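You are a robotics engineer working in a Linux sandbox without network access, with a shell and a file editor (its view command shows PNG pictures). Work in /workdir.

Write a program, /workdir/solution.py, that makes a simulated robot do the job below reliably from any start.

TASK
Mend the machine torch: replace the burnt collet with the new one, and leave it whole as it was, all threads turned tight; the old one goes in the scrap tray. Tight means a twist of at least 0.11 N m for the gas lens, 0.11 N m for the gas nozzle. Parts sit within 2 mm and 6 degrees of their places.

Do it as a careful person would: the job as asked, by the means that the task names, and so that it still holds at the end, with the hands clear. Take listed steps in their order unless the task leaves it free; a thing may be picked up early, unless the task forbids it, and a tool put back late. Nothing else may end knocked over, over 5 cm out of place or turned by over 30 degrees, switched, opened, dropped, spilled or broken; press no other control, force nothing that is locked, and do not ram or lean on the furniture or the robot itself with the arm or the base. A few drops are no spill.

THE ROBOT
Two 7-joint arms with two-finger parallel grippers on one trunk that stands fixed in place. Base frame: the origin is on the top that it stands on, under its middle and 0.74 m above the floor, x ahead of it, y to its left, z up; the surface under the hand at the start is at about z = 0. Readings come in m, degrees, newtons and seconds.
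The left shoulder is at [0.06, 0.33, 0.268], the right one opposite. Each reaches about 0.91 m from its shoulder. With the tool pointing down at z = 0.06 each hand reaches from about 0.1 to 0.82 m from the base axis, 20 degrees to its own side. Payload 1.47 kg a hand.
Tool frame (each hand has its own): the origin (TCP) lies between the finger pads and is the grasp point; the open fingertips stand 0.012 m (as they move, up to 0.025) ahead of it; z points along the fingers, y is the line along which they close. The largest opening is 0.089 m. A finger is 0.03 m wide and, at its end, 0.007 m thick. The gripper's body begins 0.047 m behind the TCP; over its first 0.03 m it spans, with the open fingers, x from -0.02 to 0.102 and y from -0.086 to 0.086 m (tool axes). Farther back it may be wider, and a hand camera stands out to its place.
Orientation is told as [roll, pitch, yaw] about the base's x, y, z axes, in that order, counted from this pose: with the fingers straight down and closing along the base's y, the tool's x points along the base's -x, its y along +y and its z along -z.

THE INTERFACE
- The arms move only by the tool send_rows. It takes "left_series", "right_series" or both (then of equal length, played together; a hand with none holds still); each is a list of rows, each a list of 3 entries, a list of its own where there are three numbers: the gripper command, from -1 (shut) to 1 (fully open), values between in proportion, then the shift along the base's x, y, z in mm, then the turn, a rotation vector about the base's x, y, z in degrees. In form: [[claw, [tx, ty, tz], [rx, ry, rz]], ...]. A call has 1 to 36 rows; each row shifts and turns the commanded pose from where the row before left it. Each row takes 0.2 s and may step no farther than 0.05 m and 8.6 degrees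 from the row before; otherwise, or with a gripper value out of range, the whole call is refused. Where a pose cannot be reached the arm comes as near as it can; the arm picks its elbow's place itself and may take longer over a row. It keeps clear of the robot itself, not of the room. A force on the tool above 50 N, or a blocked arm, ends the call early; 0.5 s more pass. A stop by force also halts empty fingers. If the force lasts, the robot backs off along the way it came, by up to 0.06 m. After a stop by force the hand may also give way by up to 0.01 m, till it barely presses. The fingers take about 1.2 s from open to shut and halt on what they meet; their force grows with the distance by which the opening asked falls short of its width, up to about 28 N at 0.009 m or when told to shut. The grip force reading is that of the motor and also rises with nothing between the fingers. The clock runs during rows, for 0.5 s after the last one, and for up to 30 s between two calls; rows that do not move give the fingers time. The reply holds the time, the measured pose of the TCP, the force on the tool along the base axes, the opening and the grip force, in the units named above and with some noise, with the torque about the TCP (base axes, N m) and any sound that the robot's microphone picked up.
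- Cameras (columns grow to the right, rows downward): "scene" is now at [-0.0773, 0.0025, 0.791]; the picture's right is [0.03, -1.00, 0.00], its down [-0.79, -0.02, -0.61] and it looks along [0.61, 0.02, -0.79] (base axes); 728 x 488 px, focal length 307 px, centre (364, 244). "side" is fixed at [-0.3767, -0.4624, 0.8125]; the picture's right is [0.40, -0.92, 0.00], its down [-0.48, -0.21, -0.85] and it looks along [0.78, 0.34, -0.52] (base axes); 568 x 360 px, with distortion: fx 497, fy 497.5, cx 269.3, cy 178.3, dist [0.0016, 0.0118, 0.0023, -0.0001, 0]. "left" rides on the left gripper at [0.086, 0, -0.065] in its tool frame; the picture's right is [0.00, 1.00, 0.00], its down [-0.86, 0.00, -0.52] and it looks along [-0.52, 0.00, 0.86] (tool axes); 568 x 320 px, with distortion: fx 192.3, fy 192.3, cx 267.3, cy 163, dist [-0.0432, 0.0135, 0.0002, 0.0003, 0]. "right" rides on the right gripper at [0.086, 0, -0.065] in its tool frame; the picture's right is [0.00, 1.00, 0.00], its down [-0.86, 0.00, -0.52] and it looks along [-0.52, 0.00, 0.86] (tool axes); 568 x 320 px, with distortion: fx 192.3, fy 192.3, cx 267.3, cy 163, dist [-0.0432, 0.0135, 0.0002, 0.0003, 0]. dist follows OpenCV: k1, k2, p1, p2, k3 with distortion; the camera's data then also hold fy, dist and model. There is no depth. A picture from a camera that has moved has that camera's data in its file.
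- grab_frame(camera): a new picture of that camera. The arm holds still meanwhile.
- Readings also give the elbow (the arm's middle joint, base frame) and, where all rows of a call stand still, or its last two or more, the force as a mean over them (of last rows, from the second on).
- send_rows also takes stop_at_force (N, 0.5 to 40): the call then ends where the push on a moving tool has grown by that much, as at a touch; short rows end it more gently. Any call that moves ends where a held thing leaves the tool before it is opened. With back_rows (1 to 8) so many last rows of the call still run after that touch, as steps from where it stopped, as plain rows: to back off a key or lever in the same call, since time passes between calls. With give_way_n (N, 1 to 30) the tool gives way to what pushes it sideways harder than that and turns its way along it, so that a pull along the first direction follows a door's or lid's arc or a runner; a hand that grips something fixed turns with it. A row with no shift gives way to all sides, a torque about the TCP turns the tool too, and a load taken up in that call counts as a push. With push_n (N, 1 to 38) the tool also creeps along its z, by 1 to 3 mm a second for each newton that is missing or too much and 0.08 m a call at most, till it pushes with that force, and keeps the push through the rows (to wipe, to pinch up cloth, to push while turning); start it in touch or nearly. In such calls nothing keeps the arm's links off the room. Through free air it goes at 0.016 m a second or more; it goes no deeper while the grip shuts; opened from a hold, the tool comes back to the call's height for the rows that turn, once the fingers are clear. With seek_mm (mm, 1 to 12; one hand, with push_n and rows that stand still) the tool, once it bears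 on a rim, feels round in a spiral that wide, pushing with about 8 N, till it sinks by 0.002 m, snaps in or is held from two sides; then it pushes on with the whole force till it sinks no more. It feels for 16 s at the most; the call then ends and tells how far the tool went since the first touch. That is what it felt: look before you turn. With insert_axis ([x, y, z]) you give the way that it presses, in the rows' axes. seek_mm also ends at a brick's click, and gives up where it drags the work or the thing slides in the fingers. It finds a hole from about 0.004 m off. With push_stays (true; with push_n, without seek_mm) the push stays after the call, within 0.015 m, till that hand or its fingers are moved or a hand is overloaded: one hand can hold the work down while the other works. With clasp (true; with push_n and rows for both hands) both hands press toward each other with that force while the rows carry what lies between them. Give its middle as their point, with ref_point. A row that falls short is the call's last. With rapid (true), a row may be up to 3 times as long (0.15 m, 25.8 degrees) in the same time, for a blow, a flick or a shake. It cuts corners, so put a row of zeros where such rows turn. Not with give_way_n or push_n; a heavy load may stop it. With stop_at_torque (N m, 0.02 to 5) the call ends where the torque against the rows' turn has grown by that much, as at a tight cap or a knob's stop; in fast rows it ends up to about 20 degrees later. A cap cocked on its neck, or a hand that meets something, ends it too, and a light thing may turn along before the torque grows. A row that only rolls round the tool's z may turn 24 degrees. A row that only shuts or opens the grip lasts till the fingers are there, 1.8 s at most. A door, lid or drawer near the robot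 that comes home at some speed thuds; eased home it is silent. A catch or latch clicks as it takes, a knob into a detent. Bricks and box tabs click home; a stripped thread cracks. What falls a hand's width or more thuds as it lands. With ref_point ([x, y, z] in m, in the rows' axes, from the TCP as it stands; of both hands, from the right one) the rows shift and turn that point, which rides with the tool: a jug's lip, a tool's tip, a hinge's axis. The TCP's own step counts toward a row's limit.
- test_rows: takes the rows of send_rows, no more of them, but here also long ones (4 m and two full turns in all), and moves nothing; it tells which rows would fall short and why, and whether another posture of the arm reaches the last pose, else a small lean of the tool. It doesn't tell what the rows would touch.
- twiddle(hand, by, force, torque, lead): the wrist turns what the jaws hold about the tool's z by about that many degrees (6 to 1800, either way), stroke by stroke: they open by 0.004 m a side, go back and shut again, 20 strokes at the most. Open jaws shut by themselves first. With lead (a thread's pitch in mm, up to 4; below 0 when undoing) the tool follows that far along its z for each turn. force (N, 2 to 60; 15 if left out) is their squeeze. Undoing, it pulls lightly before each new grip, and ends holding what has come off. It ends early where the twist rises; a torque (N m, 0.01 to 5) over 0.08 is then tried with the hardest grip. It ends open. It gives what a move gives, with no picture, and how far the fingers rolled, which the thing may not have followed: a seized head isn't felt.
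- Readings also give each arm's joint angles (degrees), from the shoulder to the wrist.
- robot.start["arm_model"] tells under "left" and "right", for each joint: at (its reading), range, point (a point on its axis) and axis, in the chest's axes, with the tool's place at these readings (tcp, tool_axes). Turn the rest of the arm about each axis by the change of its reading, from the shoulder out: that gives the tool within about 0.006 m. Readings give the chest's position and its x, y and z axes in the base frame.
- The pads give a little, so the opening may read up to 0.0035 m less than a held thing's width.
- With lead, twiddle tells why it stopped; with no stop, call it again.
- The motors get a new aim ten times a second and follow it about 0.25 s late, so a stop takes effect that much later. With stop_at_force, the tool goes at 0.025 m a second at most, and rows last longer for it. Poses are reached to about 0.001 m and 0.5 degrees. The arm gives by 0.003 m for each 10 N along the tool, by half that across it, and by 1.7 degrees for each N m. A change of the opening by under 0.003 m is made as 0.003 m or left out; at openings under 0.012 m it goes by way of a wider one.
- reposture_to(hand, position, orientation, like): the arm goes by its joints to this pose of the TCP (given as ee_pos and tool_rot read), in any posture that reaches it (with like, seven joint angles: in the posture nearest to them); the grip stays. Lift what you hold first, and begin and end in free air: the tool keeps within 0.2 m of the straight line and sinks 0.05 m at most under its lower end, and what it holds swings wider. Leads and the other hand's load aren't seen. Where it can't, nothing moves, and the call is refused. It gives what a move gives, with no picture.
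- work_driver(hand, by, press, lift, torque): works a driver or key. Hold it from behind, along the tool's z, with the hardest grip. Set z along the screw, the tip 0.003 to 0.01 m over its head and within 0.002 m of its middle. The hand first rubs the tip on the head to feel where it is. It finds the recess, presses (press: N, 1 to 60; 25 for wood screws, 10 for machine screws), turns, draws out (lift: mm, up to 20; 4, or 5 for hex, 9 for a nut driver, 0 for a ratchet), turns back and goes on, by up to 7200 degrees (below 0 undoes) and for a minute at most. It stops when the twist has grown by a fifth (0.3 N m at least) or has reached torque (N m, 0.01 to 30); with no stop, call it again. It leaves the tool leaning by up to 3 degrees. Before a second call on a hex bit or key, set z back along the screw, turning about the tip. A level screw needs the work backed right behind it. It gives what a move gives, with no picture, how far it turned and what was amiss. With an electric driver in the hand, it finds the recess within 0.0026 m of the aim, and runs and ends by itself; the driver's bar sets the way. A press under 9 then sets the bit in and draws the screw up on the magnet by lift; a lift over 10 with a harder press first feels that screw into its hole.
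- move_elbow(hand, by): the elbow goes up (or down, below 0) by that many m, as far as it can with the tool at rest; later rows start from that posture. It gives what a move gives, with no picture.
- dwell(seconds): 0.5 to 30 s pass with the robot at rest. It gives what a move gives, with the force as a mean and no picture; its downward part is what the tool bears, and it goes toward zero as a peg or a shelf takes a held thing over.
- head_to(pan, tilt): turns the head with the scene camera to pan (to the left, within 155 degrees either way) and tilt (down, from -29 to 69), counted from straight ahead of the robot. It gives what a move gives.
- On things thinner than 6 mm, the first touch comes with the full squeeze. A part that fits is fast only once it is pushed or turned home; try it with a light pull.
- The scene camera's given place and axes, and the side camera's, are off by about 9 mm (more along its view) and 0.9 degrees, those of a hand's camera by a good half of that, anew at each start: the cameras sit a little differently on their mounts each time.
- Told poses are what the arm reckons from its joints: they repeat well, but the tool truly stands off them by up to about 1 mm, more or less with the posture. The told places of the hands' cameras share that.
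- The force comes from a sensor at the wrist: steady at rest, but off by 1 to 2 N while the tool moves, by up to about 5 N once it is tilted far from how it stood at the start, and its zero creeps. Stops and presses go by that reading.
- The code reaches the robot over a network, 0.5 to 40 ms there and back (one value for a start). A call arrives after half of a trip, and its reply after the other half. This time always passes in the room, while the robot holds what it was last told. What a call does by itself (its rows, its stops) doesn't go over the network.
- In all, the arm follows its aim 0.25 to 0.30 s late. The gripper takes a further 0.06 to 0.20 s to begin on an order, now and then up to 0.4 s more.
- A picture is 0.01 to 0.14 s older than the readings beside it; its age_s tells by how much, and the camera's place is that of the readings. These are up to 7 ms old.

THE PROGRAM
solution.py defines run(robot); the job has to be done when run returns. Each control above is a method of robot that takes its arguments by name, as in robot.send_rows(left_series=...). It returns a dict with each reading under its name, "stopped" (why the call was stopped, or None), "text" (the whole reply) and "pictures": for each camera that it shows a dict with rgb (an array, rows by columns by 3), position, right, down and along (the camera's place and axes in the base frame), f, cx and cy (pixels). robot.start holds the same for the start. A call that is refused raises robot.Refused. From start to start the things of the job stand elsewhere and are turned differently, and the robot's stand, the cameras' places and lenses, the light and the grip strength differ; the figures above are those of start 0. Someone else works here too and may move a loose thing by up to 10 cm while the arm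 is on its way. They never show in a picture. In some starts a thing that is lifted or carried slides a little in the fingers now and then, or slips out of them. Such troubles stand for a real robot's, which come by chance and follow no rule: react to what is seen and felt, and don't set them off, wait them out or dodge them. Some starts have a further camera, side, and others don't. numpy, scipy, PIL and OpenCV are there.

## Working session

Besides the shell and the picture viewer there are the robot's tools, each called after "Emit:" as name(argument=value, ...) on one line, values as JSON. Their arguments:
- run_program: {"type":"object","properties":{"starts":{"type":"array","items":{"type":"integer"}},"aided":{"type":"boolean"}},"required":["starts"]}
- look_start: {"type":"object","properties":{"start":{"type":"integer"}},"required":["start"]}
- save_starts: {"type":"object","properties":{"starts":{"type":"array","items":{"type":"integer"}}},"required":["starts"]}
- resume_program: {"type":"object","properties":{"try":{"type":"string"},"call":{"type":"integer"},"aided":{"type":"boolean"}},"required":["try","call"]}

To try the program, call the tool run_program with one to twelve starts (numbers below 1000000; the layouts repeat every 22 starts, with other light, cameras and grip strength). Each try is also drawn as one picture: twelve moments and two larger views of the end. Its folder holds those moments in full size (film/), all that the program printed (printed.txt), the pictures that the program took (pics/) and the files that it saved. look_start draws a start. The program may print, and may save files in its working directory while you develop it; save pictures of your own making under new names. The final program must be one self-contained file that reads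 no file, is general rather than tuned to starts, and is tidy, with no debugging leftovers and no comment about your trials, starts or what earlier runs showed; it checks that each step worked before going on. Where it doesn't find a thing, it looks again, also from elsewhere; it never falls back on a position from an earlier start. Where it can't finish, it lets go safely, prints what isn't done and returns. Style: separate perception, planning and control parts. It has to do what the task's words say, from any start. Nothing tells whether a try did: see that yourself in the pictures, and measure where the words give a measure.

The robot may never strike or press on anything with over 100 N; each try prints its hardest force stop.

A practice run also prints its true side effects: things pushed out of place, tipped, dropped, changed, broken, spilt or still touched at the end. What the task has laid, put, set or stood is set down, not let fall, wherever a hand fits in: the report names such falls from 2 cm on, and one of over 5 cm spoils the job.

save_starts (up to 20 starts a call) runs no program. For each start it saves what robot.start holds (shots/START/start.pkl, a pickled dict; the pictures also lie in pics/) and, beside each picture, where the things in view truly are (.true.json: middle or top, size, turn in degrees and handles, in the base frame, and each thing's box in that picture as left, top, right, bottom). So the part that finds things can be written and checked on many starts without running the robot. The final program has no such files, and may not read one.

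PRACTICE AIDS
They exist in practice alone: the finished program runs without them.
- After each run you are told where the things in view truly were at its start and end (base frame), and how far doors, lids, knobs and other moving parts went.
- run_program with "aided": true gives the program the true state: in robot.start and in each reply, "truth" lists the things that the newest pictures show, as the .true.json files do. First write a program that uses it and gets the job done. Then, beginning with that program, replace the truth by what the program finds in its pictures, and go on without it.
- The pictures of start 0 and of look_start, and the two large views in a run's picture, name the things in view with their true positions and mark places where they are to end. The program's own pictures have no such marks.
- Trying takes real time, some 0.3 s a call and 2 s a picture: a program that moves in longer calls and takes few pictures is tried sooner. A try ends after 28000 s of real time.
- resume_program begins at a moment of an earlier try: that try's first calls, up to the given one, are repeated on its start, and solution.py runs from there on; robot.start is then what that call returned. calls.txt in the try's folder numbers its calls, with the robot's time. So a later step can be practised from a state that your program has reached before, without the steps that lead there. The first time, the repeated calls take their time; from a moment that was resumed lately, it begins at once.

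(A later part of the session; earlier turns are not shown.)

View /tmp/m.png

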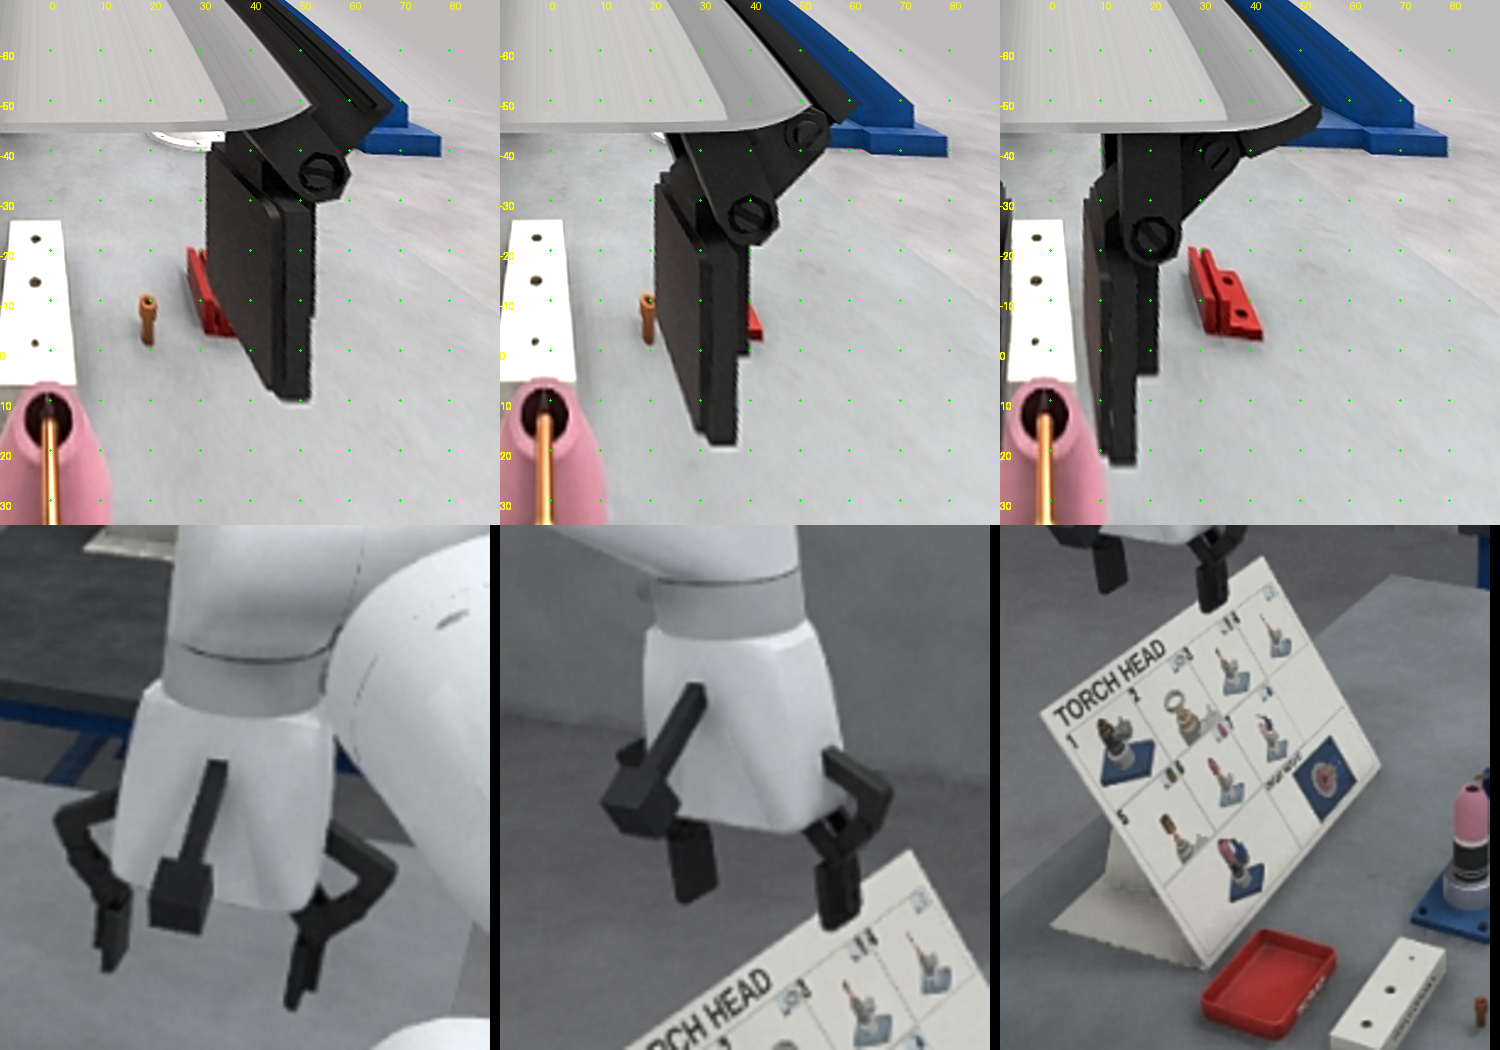

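```bash
cd /workdir && ls && ls src dev runs && cat src/a_head.py src/b_shapes.py src/c_things.py
```

```text
dev
pics
runs
shots
solution.py
src
start0
dev:
base.py
cam.py
e1.py
e10.py
e11.py
e12.py
e2.py
e3.py
e4.py
e5.py
e6.py
e7.py
e8.py
e9.py
kin.py
lib.py
mont.py

runs:
003_start2
004_start0
005_start0
006_start0
007_start0
008_start0
009_start0
010_start0
011_start0
012_start0
013_start0
014_start0

src:
a_head.py
b_shapes.py
c_things.py
d_view.py
e_fit.py
"""Replace the burnt collet of a machine torch.

The torch is taken apart from the top (wire guide, gas nozzle, gas lens, electrode,
collet) and built up again in the order of its leaflet. The file has five parts:
the shapes of things, perception, planning, control, and the job itself.
Lengths are in metres and angles in degrees.
"""
from dataclasses import dataclass

import cv2
import numpy as np
from scipy.optimize import least_squares
from scipy.spatial.transform import Rotation


class Trouble(Exception):
    """A step has failed, and trying it again has not helped."""


# ----------------------------------------------------------------------------
# Shapes
# ----------------------------------------------------------------------------

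UP = np.array([0.0, 0.0, 1.0])


def turn(axis, degrees):
    """The rotation matrix of a turn about the x, y or z axis."""
    c, s = np.cos(np.radians(degrees)), np.sin(np.radians(degrees))
    i, j = {"x": (1, 2), "y": (2, 0), "z": (0, 1)}[axis]
    matrix = np.eye(3)
    matrix[i, i], matrix[i, j], matrix[j, i], matrix[j, j] = c, -s, s, c
    return matrix


def wrap(degrees):
    return (degrees + 180.0) % 360.0 - 180.0


def heading(vector):
    return float(np.degrees(np.arctan2(vector[1], vector[0])))


def apart(a, b):
    """The level distance between two points."""
    return float(np.hypot(a[0] - b[0], a[1] - b[1]))


class Pose:
    """A place and three axes. Calling it carries points out of its frame."""

    def __init__(self, place=(0.0, 0.0, 0.0), axes=None):
        self.place = np.array(place, float)
        self.axes = np.eye(3) if axes is None else np.array(axes, float)

    @classmethod
    def level(cls, x, y, z=0.0, yaw=0.0):
        return cls((x, y, z), turn("z", yaw))

    def __call__(self, points):
        return np.asarray(points, float) @ self.axes.T + self.place

    def __mul__(self, other):
        return Pose(self(other.place), self.axes @ other.axes)

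    def inverse(self):
        return Pose(-self.place @ self.axes, self.axes.T)

    def shifted(self, shift):
        return Pose(self.place + shift, self.axes)

    def raised(self, height):
        return self.shifted(height * UP)

    @property
    def yaw(self):
        return heading(self.axes[:, 0])


def block(xs, ys, zs):
    """The corners of a box. Every shape is a list of such convex pieces."""
    return np.array([(x, y, z) for x in xs for y in ys for z in zs], float)


def lathed(*profile, sides=32):
    """A convex piece of revolution about z, from its (radius, height) pairs."""
    angles = np.arange(sides) * 2 * np.pi / sides
    ring = np.column_stack([np.cos(angles), np.sin(angles)])
    return np.vstack([np.column_stack([r * ring, np.full(sides, z)]) for r, z in profile])


def rod(start, end, radius):
    """A round bar between two points of the x-z plane."""
    (x0, z0), (x1, z1) = start, end
    length = np.hypot(x1 - x0, z1 - z0)
    lean = np.degrees(np.arctan2(x1 - x0, z1 - z0))
    return Pose((x0, 0, z0), turn("y", lean))(lathed((radius, 0), (radius, length), sides=12))


def placed(shape, pose):
    return [pose(piece) for piece in shape]


@dataclass(frozen=True, eq=False)
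class Thing:
    """A thing in its own frame: the origin in the middle of its foot, z up."""
    name: str
    colour: str
    coloured: list
    other: tuple = ()

    @property
    def shape(self):
        return [*self.coloured, *self.other]

    @property
    def height(self):
        return max(piece[:, 2].max() for piece in self.shape)

    @property
    def middle(self):
        points = np.vstack(self.coloured)
        return (points.min(0) + points.max(0)) / 2


@dataclass(frozen=True, eq=False)
class Part(Thing):
    """A thing that belongs on the torch."""
    seat: tuple = ()        # its origin in the torch's frame
    width: float = 0.0      # between the fingers
    hold: float = 0.0       # the TCP's height over its foot in an upright grasp
    entry: float = 0.0      # how far over its seat it is free to move sideways
    round: bool = True


COLLET = [lathed((0.0043, 0), (0.0043, 0.020)), lathed((0.00635, 0.020), (0.00635, 0.031))]
GUIDE = Part("wire guide", "blue",
             [block((-0.012, 0.012), (-0.018, 0.018), (0, 0.026)),
              block((-0.005, 0.005), (-0.005, 0.005), (0.026, 0.056))],
             (rod((0.013, 0.0445), (-0.0235, 0.061), 0.003), rod((-0.0235, 0.061), (-0.0385, 0.068), 0.002)),
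             seat=(0.047, 0, 0.085), width=0.036, hold=0.031, entry=0.017, round=False)
NOZZLE = Part("gas nozzle", "pink", [lathed((0.018, 0), (0.018, 0.037), (0.0102, 0.054))],
              seat=(0, 0, 0.091), width=0.036, hold=0.035, entry=0.062)
LENS = Part("gas lens", "brass", [lathed((0.011, 0), (0.011, 0.026))],
            seat=(0, 0, 0.099), width=0.022, hold=0.030, entry=0.054)
ELECTRODE = Part("electrode", "dark", [lathed((0.002, 0), (0.002, 0.060), (0.0003, 0.067), sides=12)],
                 seat=(0, 0, 0.085), width=0.004, hold=0.065, entry=0.032)
OLD_COLLET = Part("burnt collet", "dark", COLLET, seat=(0, 0, 0.086), width=0.0127, hold=0.046, entry=0.020)
NEW_COLLET = Part("new collet", "copper", COLLET, seat=(0, 0, 0.086), width=0.0127, hold=0.046, entry=0.020)

# The torch without its loose parts, on its plate; x points to the wire guide's bracket.
TORCH = Thing("torch", "blue", [block((-0.060, 0.070), (-0.045, 0.045), (0, 0.010))],
              (lathed((0.028, 0.010), (0.028, 0.036)), lathed((0.019, 0.036), (0.019, 0.091)),
               lathed((0.014, 0.091), (0.014, 0.098)), lathed((0.008, 0.098), (0.008, 0.106)),
               block((0.015, 0.060), (-0.013, 0.013), (0.068, 0.078)),
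               block((0.034, 0.060), (-0.019, 0.019), (0.078, 0.085))))
HOLDER = Thing("spares holder", "white", [block((-0.075, 0.075), (-0.025, 0.025), (0, 0.030))])
TRAY = Thing("scrap tray", "red", [block((-0.060, 0.060), (-0.045, 0.045), (0, 0.025))])
SLOTTED_BLOCK = Thing("slotted block", "red", [block((-0.028, 0.028), (-0.020, 0.020), (0, 0.024))])
LEAFLET = Thing("leaflet", "white",
                [np.array([(x, y, z) for x in (-0.21, 0.21) for y, z in ((-0.096, 0), (0.09, 0.265))])])
```

```bash
cd /workdir && cat src/d_view.py src/e_fit.py
```

```text
# ----------------------------------------------------------------------------
# Perception
# ----------------------------------------------------------------------------

# For each colour: its hue, the tolerance of the hue and the least saturation.
HUES = {"pink": (340, 14, 0.17), "red": (2, 11, 0.4), "copper": (23, 11, 0.3),
        "brass": (42, 11, 0.3), "blue": (216, 22, 0.3)}


def balanced(rgb):
    """The picture scaled so that the grey bench, which fills most of it, is (1, 1, 1)."""
    image = np.asarray(rgb, np.float32)
    pixels = image[::3, ::3].reshape(-1, 3) + 1.0
    pixels = pixels[pixels.mean(1) > 0.5 * np.median(pixels.mean(1))]
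    tint = pixels / pixels.mean(1, keepdims=True)
    grey = pixels[np.abs(tint - 1).max(1) < 0.2]
    return image / np.median(grey if len(grey) > 100 else pixels, axis=0)


class View:
    """A picture with its camera. `mount` is the camera's shift and turn from where it is told."""

    def __init__(self, picture, mount=None, own=()):
        self.image = balanced(picture["rgb"])
        axes = np.column_stack([picture["right"], picture["down"], picture["along"]])
        self.told = Pose(picture["position"], Rotation.from_matrix(axes).as_matrix())
        self.focal = np.array([picture["f"], picture.get("fy", picture["f"])])
        self.centre = np.array([picture["cx"], picture["cy"]])
        self.distortion = np.array(picture.get("dist", np.zeros(5)), float)
        self.own = list(own)
        self.masks = {}
        self.remount(np.zeros(6) if mount is None else mount)

    def remount(self, mount):
        self.camera = self.told * Pose(mount[:3], Rotation.from_rotvec(mount[3:]).as_matrix())

    def depth(self, points):
        return (np.asarray(points) - self.camera.place) @ self.camera.axes[:, 2]

    def project(self, points):
        local = (np.atleast_2d(points) - self.camera.place) @ self.camera.axes
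        flat = np.clip(local[:, :2] / np.maximum(local[:, 2:], 1e-3), -3, 3)
        x, y = flat.T
        k1, k2, p1, p2, k3 = self.distortion
        r2 = x * x + y * y
        swell = 1 + r2 * (k1 + r2 * (k2 + r2 * k3))
        bent = np.column_stack([x * swell + 2 * p1 * x * y + p2 * (r2 + 2 * x * x),
                                y * swell + 2 * p2 * x * y + p1 * (r2 + 2 * y * y)])
        return bent * self.focal + self.centre

    def lift(self, pixels, height):
        """Where the rays of these pixels meet the level plane at this height."""
        bent = (np.reshape(pixels, (-1, 1, 2)) - self.centre) / self.focal
        flat = cv2.undistortPoints(bent, np.eye(3), self.distortion).reshape(-1, 2)
        rays = np.column_stack([flat, np.ones(len(flat))]) @ self.camera.axes.T
        reach = (height - self.camera.place[2]) / np.minimum(rays[:, 2:], -1e-3)
        return self.camera.place + rays * reach

    def covers(self, pixels, margin=0):
        rows, columns = self.image.shape[:2]
        return np.all((pixels >= margin) & (pixels <= np.array([columns, rows]) - 1 - margin), axis=-1)

    def mask(self, colour):
        """How much each pixel, from 0 to 1, is of this colour."""
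        if colour not in self.masks:
            smooth = cv2.GaussianBlur(self.image, (0, 0), 0.6)
            hue, saturation, value = cv2.split(cv2.cvtColor(smooth, cv2.COLOR_RGB2HSV))
            if colour == "white":
                score = np.minimum((smooth.min(2) - 1.25) / 0.15, (0.25 - saturation) / 0.1)
            elif colour == "dark":
                score = np.minimum((0.62 - value) / 0.2, (0.14 - saturation * value) / 0.06)
            else:
                middle, tolerance, least = HUES[colour]
                score = np.minimum.reduce([(tolerance - np.abs(wrap(hue - middle))) / 5,
                                           (saturation - least) / 0.15,
                                           (saturation * value - 0.09) / 0.06])
            self.masks[colour] = np.clip(score + 0.5, 0, 1).astype(np.float32)
        return self.masks[colour]

    def stencil(self, pieces, window=None):
        """The part of each pixel that these pieces cover, within (left, top, right, bottom)."""
        left, top, right, bottom = window or (0, 0, self.image.shape[1], self.image.shape[0])
        fine = 3 if (right - left) * (bottom - top) < 10000 else 1
        sheet = np.zeros(((bottom - top) * fine, (right - left) * fine), np.uint8)
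        for piece in pieces:
            piece = piece[self.depth(piece) > 0.01]
            if len(piece) > 2:
                pixels = (self.project(piece) - (left, top) + 0.5) * fine - 0.5
                corners = np.round(np.clip(pixels, -2e4, 2e4) * 16).astype(np.int32)
                cv2.fillConvexPoly(sheet, cv2.convexHull(corners), 255, shift=4)
        return cv2.resize(sheet, (right - left, bottom - top), interpolation=cv2.INTER_AREA) / np.float32(255)

    def window(self, pieces, margin):
        """The picture's rectangle round these pieces, or None if they are out of it."""
        points = np.vstack(pieces)
        if self.depth(points).min() < 0.02:
            return None
        pixels = self.project(points)
        low = np.maximum(np.floor(pixels.min(0) - margin), 0).astype(int)
        high = np.minimum(np.ceil(pixels.max(0) + margin), self.image.shape[1::-1]).astype(int)
        return (*low, *high) if np.all(high - low > 2) else None


def sample(image, pixels):
    """The image's values at a two-dimensional array of pixel positions."""
    pixels = pixels.astype(np.float32)
    return cv2.remap(image, pixels[..., 0], pixels[..., 1], cv2.INTER_CUBIC, borderMode=cv2.BORDER_REPLICATE)


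def crop(image, window):
    left, top, right, bottom = window
    return image[top:bottom, left:right]


def within(pixels, hull, margin):
    """Which pixels lie in this convex polygon, grown by the margin."""
    edges = np.roll(hull, -1, 0) - hull
    normals = np.column_stack([edges[:, 1], -edges[:, 0]])
    normals /= np.linalg.norm(normals, axis=1, keepdims=True) + 1e-9
    return np.all(pixels @ normals.T - (hull * normals).sum(1) < margin, axis=1)


def hull_of(view, piece):
    pixels = view.project(piece)
    order = cv2.convexHull(pixels.astype(np.float32), returnPoints=False)[:, 0]
    return order, pixels[order]


def outline(view, shape, pose, hiders):
    """Points on the shape's visible outline, in its own frame, and their normals in the picture."""
    pieces = placed(shape, pose)
    if view.window(pieces, 0) is None:
        return np.zeros((0, 3)), np.zeros((0, 2))
    hulls = [hull_of(view, piece) for piece in pieces]
    covers = [hull_of(view, piece)[1] for piece in hiders if view.depth(piece).min() > 0.01]
    points, normals = [], []
    for piece, (order, hull) in zip(shape, hulls):
        edges = np.roll(hull, -1, 0) - hull
        lengths = np.linalg.norm(edges, axis=1) + 1e-9
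        ends = np.cumsum(lengths)
        stations = np.arange(0.5, ends[-1], max(1.0, ends[-1] / 160))
        k = np.searchsorted(ends, stations)
        share = (1 - (ends[k] - stations) / lengths[k])[:, None]
        spots = piece[order[k]] * (1 - share) + piece[np.roll(order, -1)[k]] * share
        pixels = view.project(pose(spots))
        shown = view.covers(pixels, 4)
        for _, other in hulls:
            if other is not hull:
                shown &= ~within(pixels, other, 1.0)
        for cover in covers:
            shown &= ~within(pixels, cover, 2.0)
        points.append(spots[shown])
        normals.append((np.column_stack([edges[k, 1], -edges[k, 0]]) / lengths[k, None])[shown])
    return np.vstack(points), np.vstack(normals)


def edge_offsets(view, colour, pixels, normals, reach):
    """How far along each normal the colour's edge lies, and whether there is one."""
    steps = np.arange(-reach - 2.0, reach + 2.01, 0.25)
    lines = pixels[:, None] + steps[:, None] * normals[:, None]
    strength = sample(view.mask(colour), lines)
    if reach > 2:
        profile, least = strength, 0.3
    else:
        colours = sample(view.image, lines)
        contrast = colours[:, np.abs(steps + 2) < 1].mean(1) - colours[:, np.abs(steps - 2) < 1].mean(1)
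        contrast /= np.linalg.norm(contrast, axis=1, keepdims=True) + 1e-6
        profile, least = (colours * contrast[:, None]).sum(2), 0.08
    fall = profile[:, :-6] - profile[:, 6:]
    middles = steps[3:-3]
    best = np.argmax(fall * (np.abs(middles) <= reach) * (1 - 0.4 * (middles / reach) ** 2), axis=1)
    best = np.clip(best, 1, len(middles) - 2)
    rows = np.arange(len(best))
    before, peak, after = fall[rows, best - 1], fall[rows, best], fall[rows, best + 1]
    nudge = np.clip(0.5 * (before - after) / np.minimum(before - 2 * peak + after, -1e-6), -1, 1)
    inside = strength[rows, np.maximum(best - 4, 0)]
    return middles[best] + 0.25 * nudge, (peak > least) & (inside > 0.3)


@dataclass
class Target:
    """Something to be fitted: `pose` makes its pose from the fit's unknowns."""
    shape: list
    colour: str
    pose: object
    hiders: object = lambda unknowns: []


def fit_outlines(views, targets, start, spread, reaches=(4, 3, 1.5, 1.5), mount=None):
    """The unknowns that lay the targets' outlines on the edges in the views.

    `spread` is how far each may stray from `start`; `mount` makes the cameras' mount
    from them. Also returns the share of the outlines that found their edge.
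    """
    start, spread = np.array(start, float), np.array(spread, float)
    state = np.zeros(len(start) + len(targets))

    def unknowns(state):
        values = start + spread * state[:len(start)]
        if mount:
            for view in views:
                view.remount(mount(values))
        return values

    def misses(state, matches):
        values = unknowns(state)
        poses = [target.pose(values) for target in targets]
        gaps = [((view.project(poses[k](points)) - edges) * normals).sum(1) + 0.5 * state[len(start) + k]
                for view, k, points, normals, edges in matches]
        return np.concatenate(gaps)

    share = 0.0
    for reach in reaches:
        values, matches, total = unknowns(state), [], 0
        for view in views:
            for k, target in enumerate(targets):
                pose = target.pose(values)
                points, normals = outline(view, target.shape, pose, target.hiders(values) + view.own)
                if len(points):
                    pixels = view.project(pose(points))
                    offsets, found = edge_offsets(view, target.colour, pixels, normals, reach)
                    edges = pixels + offsets[:, None] * normals
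                    matches.append((view, k, points[found], normals[found], edges[found]))
                    total += len(points)
        if sum(len(match[2]) for match in matches) < 10:
            return values, 0.0
        scale = 0.2 * reach

        def cost(state):
            gaps = misses(state, matches) / scale
            return np.concatenate([np.sign(gaps) * np.sqrt(np.log1p(gaps ** 2)), state])

        state = least_squares(cost, state, method="lm", max_nfev=12 * (len(state) + 1)).x
        share = np.count_nonzero(np.abs(misses(state, matches)) < 0.7) / total
    return unknowns(state), share
```

```bash
cd /workdir && cat dev/lib.py dev/kin.py dev/base.py dev/mont.py; nproc; free -g
```

```text
import numpy as np, pickle
from scipy.spatial.transform import Rotation as Rot
R0=np.diag([-1.,1,-1])
def rpy2R(r): return Rot.from_euler('xyz',r,degrees=True).as_matrix()@R0
def R2rpy(R): return Rot.from_matrix(R@R0.T).as_euler('xyz',degrees=True)
CAM_P=np.array([0.086,0,-0.065])
class Arm:
    def __init__(s,robot,hand,claw=None):
        s.r=robot; s.h=hand; s.last=robot.start; s.claw=min(1,s.last[hand+'_width']/0.0887*2-1) if claw is None else claw
        s.sync()
    def sync(s): s.cp=s.p; s.cR=s.R
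    @property
    def p(s): return np.array(s.last[s.h+'_ee_pos'])
    @property
    def R(s): return rpy2R(s.last[s.h+'_tool_rot'])
    @property
    def F(s): return np.array(s.last[s.h+'_force'])
    @property
    def T(s): return np.array(s.last[s.h+'_wrist_torque'])
    def extra(s):
        return ' | '.join(l for l in s.last['text'].split('\n') if not l.startswith(('clock','left_','right_','chest','head','left joints','right joints')))
    def show(s,tag=''):
        l=s.last;h=s.h
        print(tag,'t',l['clock'],'p',l[h+'_ee_pos'],'r',l[h+'_tool_rot'],'F',l[h+'_force'],'T',l[h+'_wrist_torque'],'w',l[h+'_width'],'g',l[h+'_gripper_force'],s.extra())
    def rows(s,rows,**k):
        s.last=s.r.send_rows(**{s.h+'_series':rows},**k)
        for r in rows:
            s.cp=s.cp+np.array(r[1])/1000; s.cR=Rot.from_rotvec(r[2],degrees=True).as_matrix()@s.cR
        if s.last['stopped'] or 'push_n' in k or 'give_way_n' in k: s.sync()
        return s.last
    def go(s,p=None,R=None,step=0.035,astep=8.0,settle=1,**k):
        p=s.cp if p is None else np.array(p,float); R=s.cR if R is None else R
        d=p-s.cp; rv=Rot.from_matrix(R@s.cR.T).as_rotvec(degrees=True)
        n=max(1,int(np.ceil(max(np.linalg.norm(d)/step,np.linalg.norm(rv)/astep))))
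        rows=[[s.claw,list(d/n*1000),list(rv/n)]]*n+[[s.claw,[0,0,0],[0,0,0]]]*settle
        while rows:
            s.rows(rows[:36],**k); rows=rows[36:]
            if s.last['stopped']: break
        return s.last
    def by(s,x=0,y=0,z=0,yaw=0,**k): return s.go(s.cp+np.array([x,y,z])/1000,Rz(yaw)@s.cR,**k)
    def still(s,n=3,**k): return s.rows([[s.claw,[0,0,0],[0,0,0]]]*n,**k)
    def grip(s,w,n=1):
        s.claw=float(np.clip(w/0.0887*2-1,-1,1)); return s.rows([[s.claw,[0,0,0],[0,0,0]]]*n)
    def pic(s,name=None,cam=None):
        r=s.r.grab_frame(camera=cam or s.h); p=r['pictures'][cam or s.h]; s.truth=r.get('truth')
        if name: pickle.dump(r,open(name+'.pkl','wb'))
        return p
    def tell(s,*names):
        for t in s.truth or []:
            if any(n in t['name'] for n in names) and 'centre' in t: print('    *',t['name'],t['centre'],t['size'],'yaw',t['yaw'],'tilt',t['tilt'],t['foot_top_z'])
    def twiddle(s,**k):
        s.last=s.r.twiddle(hand=s.h,**k); s.sync(); s.show('twiddle %s'%k)
def Rz(a): return Rot.from_euler('z',a,degrees=True).as_matrix()
def Ry(a): return Rot.from_euler('y',a,degrees=True).as_matrix()
def Rx(a): return Rot.from_euler('x',a,degrees=True).as_matrix()
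def Y(a): return Rz(a)@R0
def look_pose(target,dist,yaw,pitch):
    R=Rz(yaw)@Ry(pitch)@R0
    al=R@np.array([-0.516,0,0.857])
    cam=np.array(target)-al*dist
    return cam-R@CAM_P,R
class Kin:
    def __init__(s,start,hand):
        m=start['arm_model'][hand]
        s.q0=np.radians(m['at']); s.lim=np.radians(m['range'])
        s.pt=np.array(m['point'])+np.array(start['chest position']); s.ax=np.array(m['axis']); s.ax/=np.linalg.norm(s.ax,axis=1)[:,None]
        s.tcp=np.array(m['tcp'])+np.array(start['chest position']); s.R=Rot.from_matrix(np.array(m['tool_axes']).T).as_matrix()
    def fk(s,q):
        R=np.eye(3); t=np.zeros(3); P=[];A=[]
        for i in range(7):
            P.append(R@s.pt[i]+t); A.append(R@s.ax[i])
            Ri=Rot.from_rotvec(s.ax[i]*(q[i]-s.q0[i])).as_matrix()
            t=t+R@(s.pt[i]-Ri@s.pt[i]); R=R@Ri
        return R@s.tcp+t,R@s.R,np.array(P),np.array(A)
import pickle,glob,json,os,time
_src=''.join(open(f).read() for f in sorted(glob.glob('/workdir/src/*.py')))
exec(compile(_src,'solution','exec'))
from PIL import Image,ImageDraw
np.set_printoptions(precision=4,suppress=True,linewidth=200)
def V(f,cal=None,own=()):
    r=pickle.load(open(f,'rb')); return View(list(r['pictures'].values())[0],cal,own)
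def overlay(v,items,win=None,s=4,margin=15):
    if win is None: win=v.window([p for sh,po,_ in items for p in placed(sh,po)],margin)
    im=Image.fromarray(np.clip(crop(v.image,win)*120,0,255).astype('uint8')); im=im.resize((im.width*s,im.height*s),Image.BICUBIC); d=ImageDraw.Draw(im)
    for sh,po,hid in items:
        pts,_=outline(v,sh,po,hid)
        if len(pts):
            for u,w in (v.project(po(pts))-win[:2]+0.5)*s: d.point([u,w],fill=(0,255,0)); d.point([u-1,w],fill=(0,255,0))
    return im
def sheet(ims,n=4,out='/tmp/m.png',labels=None):
    w=max(i.width for i in ims);h=max(i.height for i in ims)
    W=Image.new('RGB',(w*n,h*((len(ims)+n-1)//n))); d=ImageDraw.Draw(W)
    for k,i in enumerate(ims):
        W.paste(i,((k%n)*w,(k//n)*h))
        if labels: d.text(((k%n)*w+2,(k//n)*h+2),str(labels[k]),fill=(255,255,0))
    W.save(out)
import sys,pickle,numpy as np
from PIL import Image,ImageDraw
def load(f):
    if f.endswith('.pkl'):
        r=pickle.load(open(f,'rb')); p=r['pictures'] if 'pictures' in r else {'x':r}
        return Image.fromarray(np.asarray(list(p.values())[0]['rgb']).astype('uint8'))
    return Image.open(f).convert('RGB')
import argparse
ap=argparse.ArgumentParser(); ap.add_argument('f',nargs='+'); ap.add_argument('-c',default=None); ap.add_argument('-s',type=float,default=2); ap.add_argument('-n',type=int,default=2); ap.add_argument('-o',default='/tmp/m.png'); ap.add_argument('-r',type=int,default=1)
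A=ap.parse_args()
ims=[]
for f in A.f:
    i=load(f)
    if A.c: i=i.crop(tuple(map(int,A.c.split(','))))
    if A.r: i=i.rotate(180)
    i=i.resize((int(i.width*A.s),int(i.height*A.s)),Image.BICUBIC)
    ImageDraw.Draw(i).text((3,3),f.split('/')[-1],fill=(255,255,0)); ims.append(i)
w=max(i.width for i in ims);h=max(i.height for i in ims)
W=Image.new('RGB',(w*A.n,h*((len(ims)+A.n-1)//A.n)))
for k,i in enumerate(ims): W.paste(i,((k%A.n)*w,(k//A.n)*h))
W.save(A.o)
2
               total        used        free      shared  buff/cache   available
Mem:               3           0           3           0           0           3
Swap:              0           0           0
```

```bash
cd /workdir && cat dev/e12.py; ls runs/014_start0 runs/014_start0/* | head -80; cat shots/0/*/000_scene.true.json 2>/dev/null | head -50; ls shots/0 shots/0/pics
```

```text
def run(robot):
    a=Arm(robot,'right',claw=-1)
    a.grip(0.055); a.by(z=75); a.go([0.53,-0.2,0.2],Y(-60)); a.go([0.53,-0.2,0.037],step=0.025); a.grip(0); a.show('grip')
    a.go([0.53,-0.2,0.21]); a.go([0.6,-0.075,0.21]); a.go([0.6,-0.075,0.195]); a.pic('k0'); a.tell('nozz')
    a.by(z=-75,stop_at_force=3); a.show('down'); a.pic('k1'); a.tell('nozz')
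    for k in range(7):
        a.rows([[-1,[0,0,-0.05],[0,0,-12]]]*20+[[-1,[0,0,0],[0,0,0]]]*2,stop_at_torque=0.06); a.show('turn'); a.pic(); a.tell('nozz')
        if a.last['stopped']: break
        back=a.cp.copy()
        a.grip(0.05); a.rows([[a.claw,[0,0,0],[0,0,24]]]*10); a.grip(0); a.show('regrip')
    for k in range(16):
        a.by(yaw=-2.5,settle=4); a.show('turn'); 
        if k%2: a.pic(); a.tell('nozz')
runs/014_start0/calls.txt
runs/014_start0/film.png
runs/014_start0/k0.pkl
runs/014_start0/k1.pkl
runs/014_start0/printed.txt
runs/014_start0/solution.py

runs/014_start0:
calls.txt
film
film.png
k0.pkl
k1.pkl
pics
printed.txt
solution.py

runs/014_start0/film:
00_601s.png
01_601s.png
02_634s.png
03_634s.png
04_634s.png
05_670s.png
06_670s.png
07_706s.png
08_706s.png
09_706s.png
10_716s.png
11_716s.png

runs/014_start0/pics:
309_right.json
309_right.png
319_right.json
319_right.png
321_right.json
321_right.png
323_right.json
323_right.png
328_right.json
328_right.png
334_right.json
334_right.png
339_right.json
339_right.png
344_right.json
344_right.png
347_right.json
347_right.png
350_right.json
350_right.png
353_right.json
353_right.png
356_right.json
356_right.png
360_right.json
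360_right.png
363_right.json
363_right.png
366_right.json
366_right.png
369_right.json
369_right.png
{"time_s": 0.0, "things": [{"name": "insulator ring", "centre": [0.6, -0.075, 0.088], "size": [0.036, 0.036, 0.006], "yaw": 0.0, "tilt": 0, "foot_top_z": [0.085, 0.091]}, {"name": "new collet", "centre": [0.429, -0.155, 0.016], "size": [0.013, 0.013, 0.031], "yaw": -41.0, "tilt": 0, "foot_top_z": [0.0, 0.031], "box": [419, 269, 424, 278]}, {"name": "wire guide", "centre": [0.634, -0.075, 0.12], "size": [0.053, 0.036, 0.07], "yaw": 0.0, "tilt": 0, "foot_top_z": [0.085, 0.155], "box": [388, 190, 400, 207]}, {"name": "gas nozzle", "centre": [0.6, -0.075, 0.118], "size": [0.036, 0.036, 0.054], "yaw": 0.0, "tilt": 0, "foot_top_z": [0.091, 0.145], "box": [388, 199, 401, 218]}, {"name": "scrap", "top": [0.39, 0.05, 0.004], "size": [0.114, 0.084], "yaw": 0.0}, {"name": "slotted block", "centre": [0.4, -0.225, 0.014], "size": [0.056, 0.041, 0.028], "yaw": 9.0, "tilt": 0, "foot_top_z": [0.0, 0.028], "box": [436, 273, 455, 295]}, {"name": "scrap tray", "centre": [0.39, 0.05, 0.013], "size": [0.12, 0.09, 0.025], "yaw": 0.0, "tilt": 0, "foot_top_z": [0.0, 0.025], "box": [334, 264, 367, 305]}, {"name": "leaflet", "centre": [0.598, 0.224, 0.133], "size": [0.42, 0.193, 0.265], "yaw": 1.0, "tilt": 0, "foot_top_z": [0.0, 0.265], "box": [248, 144, 335, 286]}, {"name": "spares holder", "centre": [0.41, -0.07, 0.015], "size": [0.15, 0.05, 0.03], "yaw": 0.0, "tilt": 0, "foot_top_z": [0.0, 0.03], "box": [383, 255, 403, 305]}]}shots/0:
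pics
start.pkl

shots/0/pics:
000_left.json
000_left.png
000_left.true.json
000_right.json
000_right.png
000_right.true.json
000_scene.json
000_scene.png
000_scene.true.json
000_side.json
000_side.png
000_side.true.json
```

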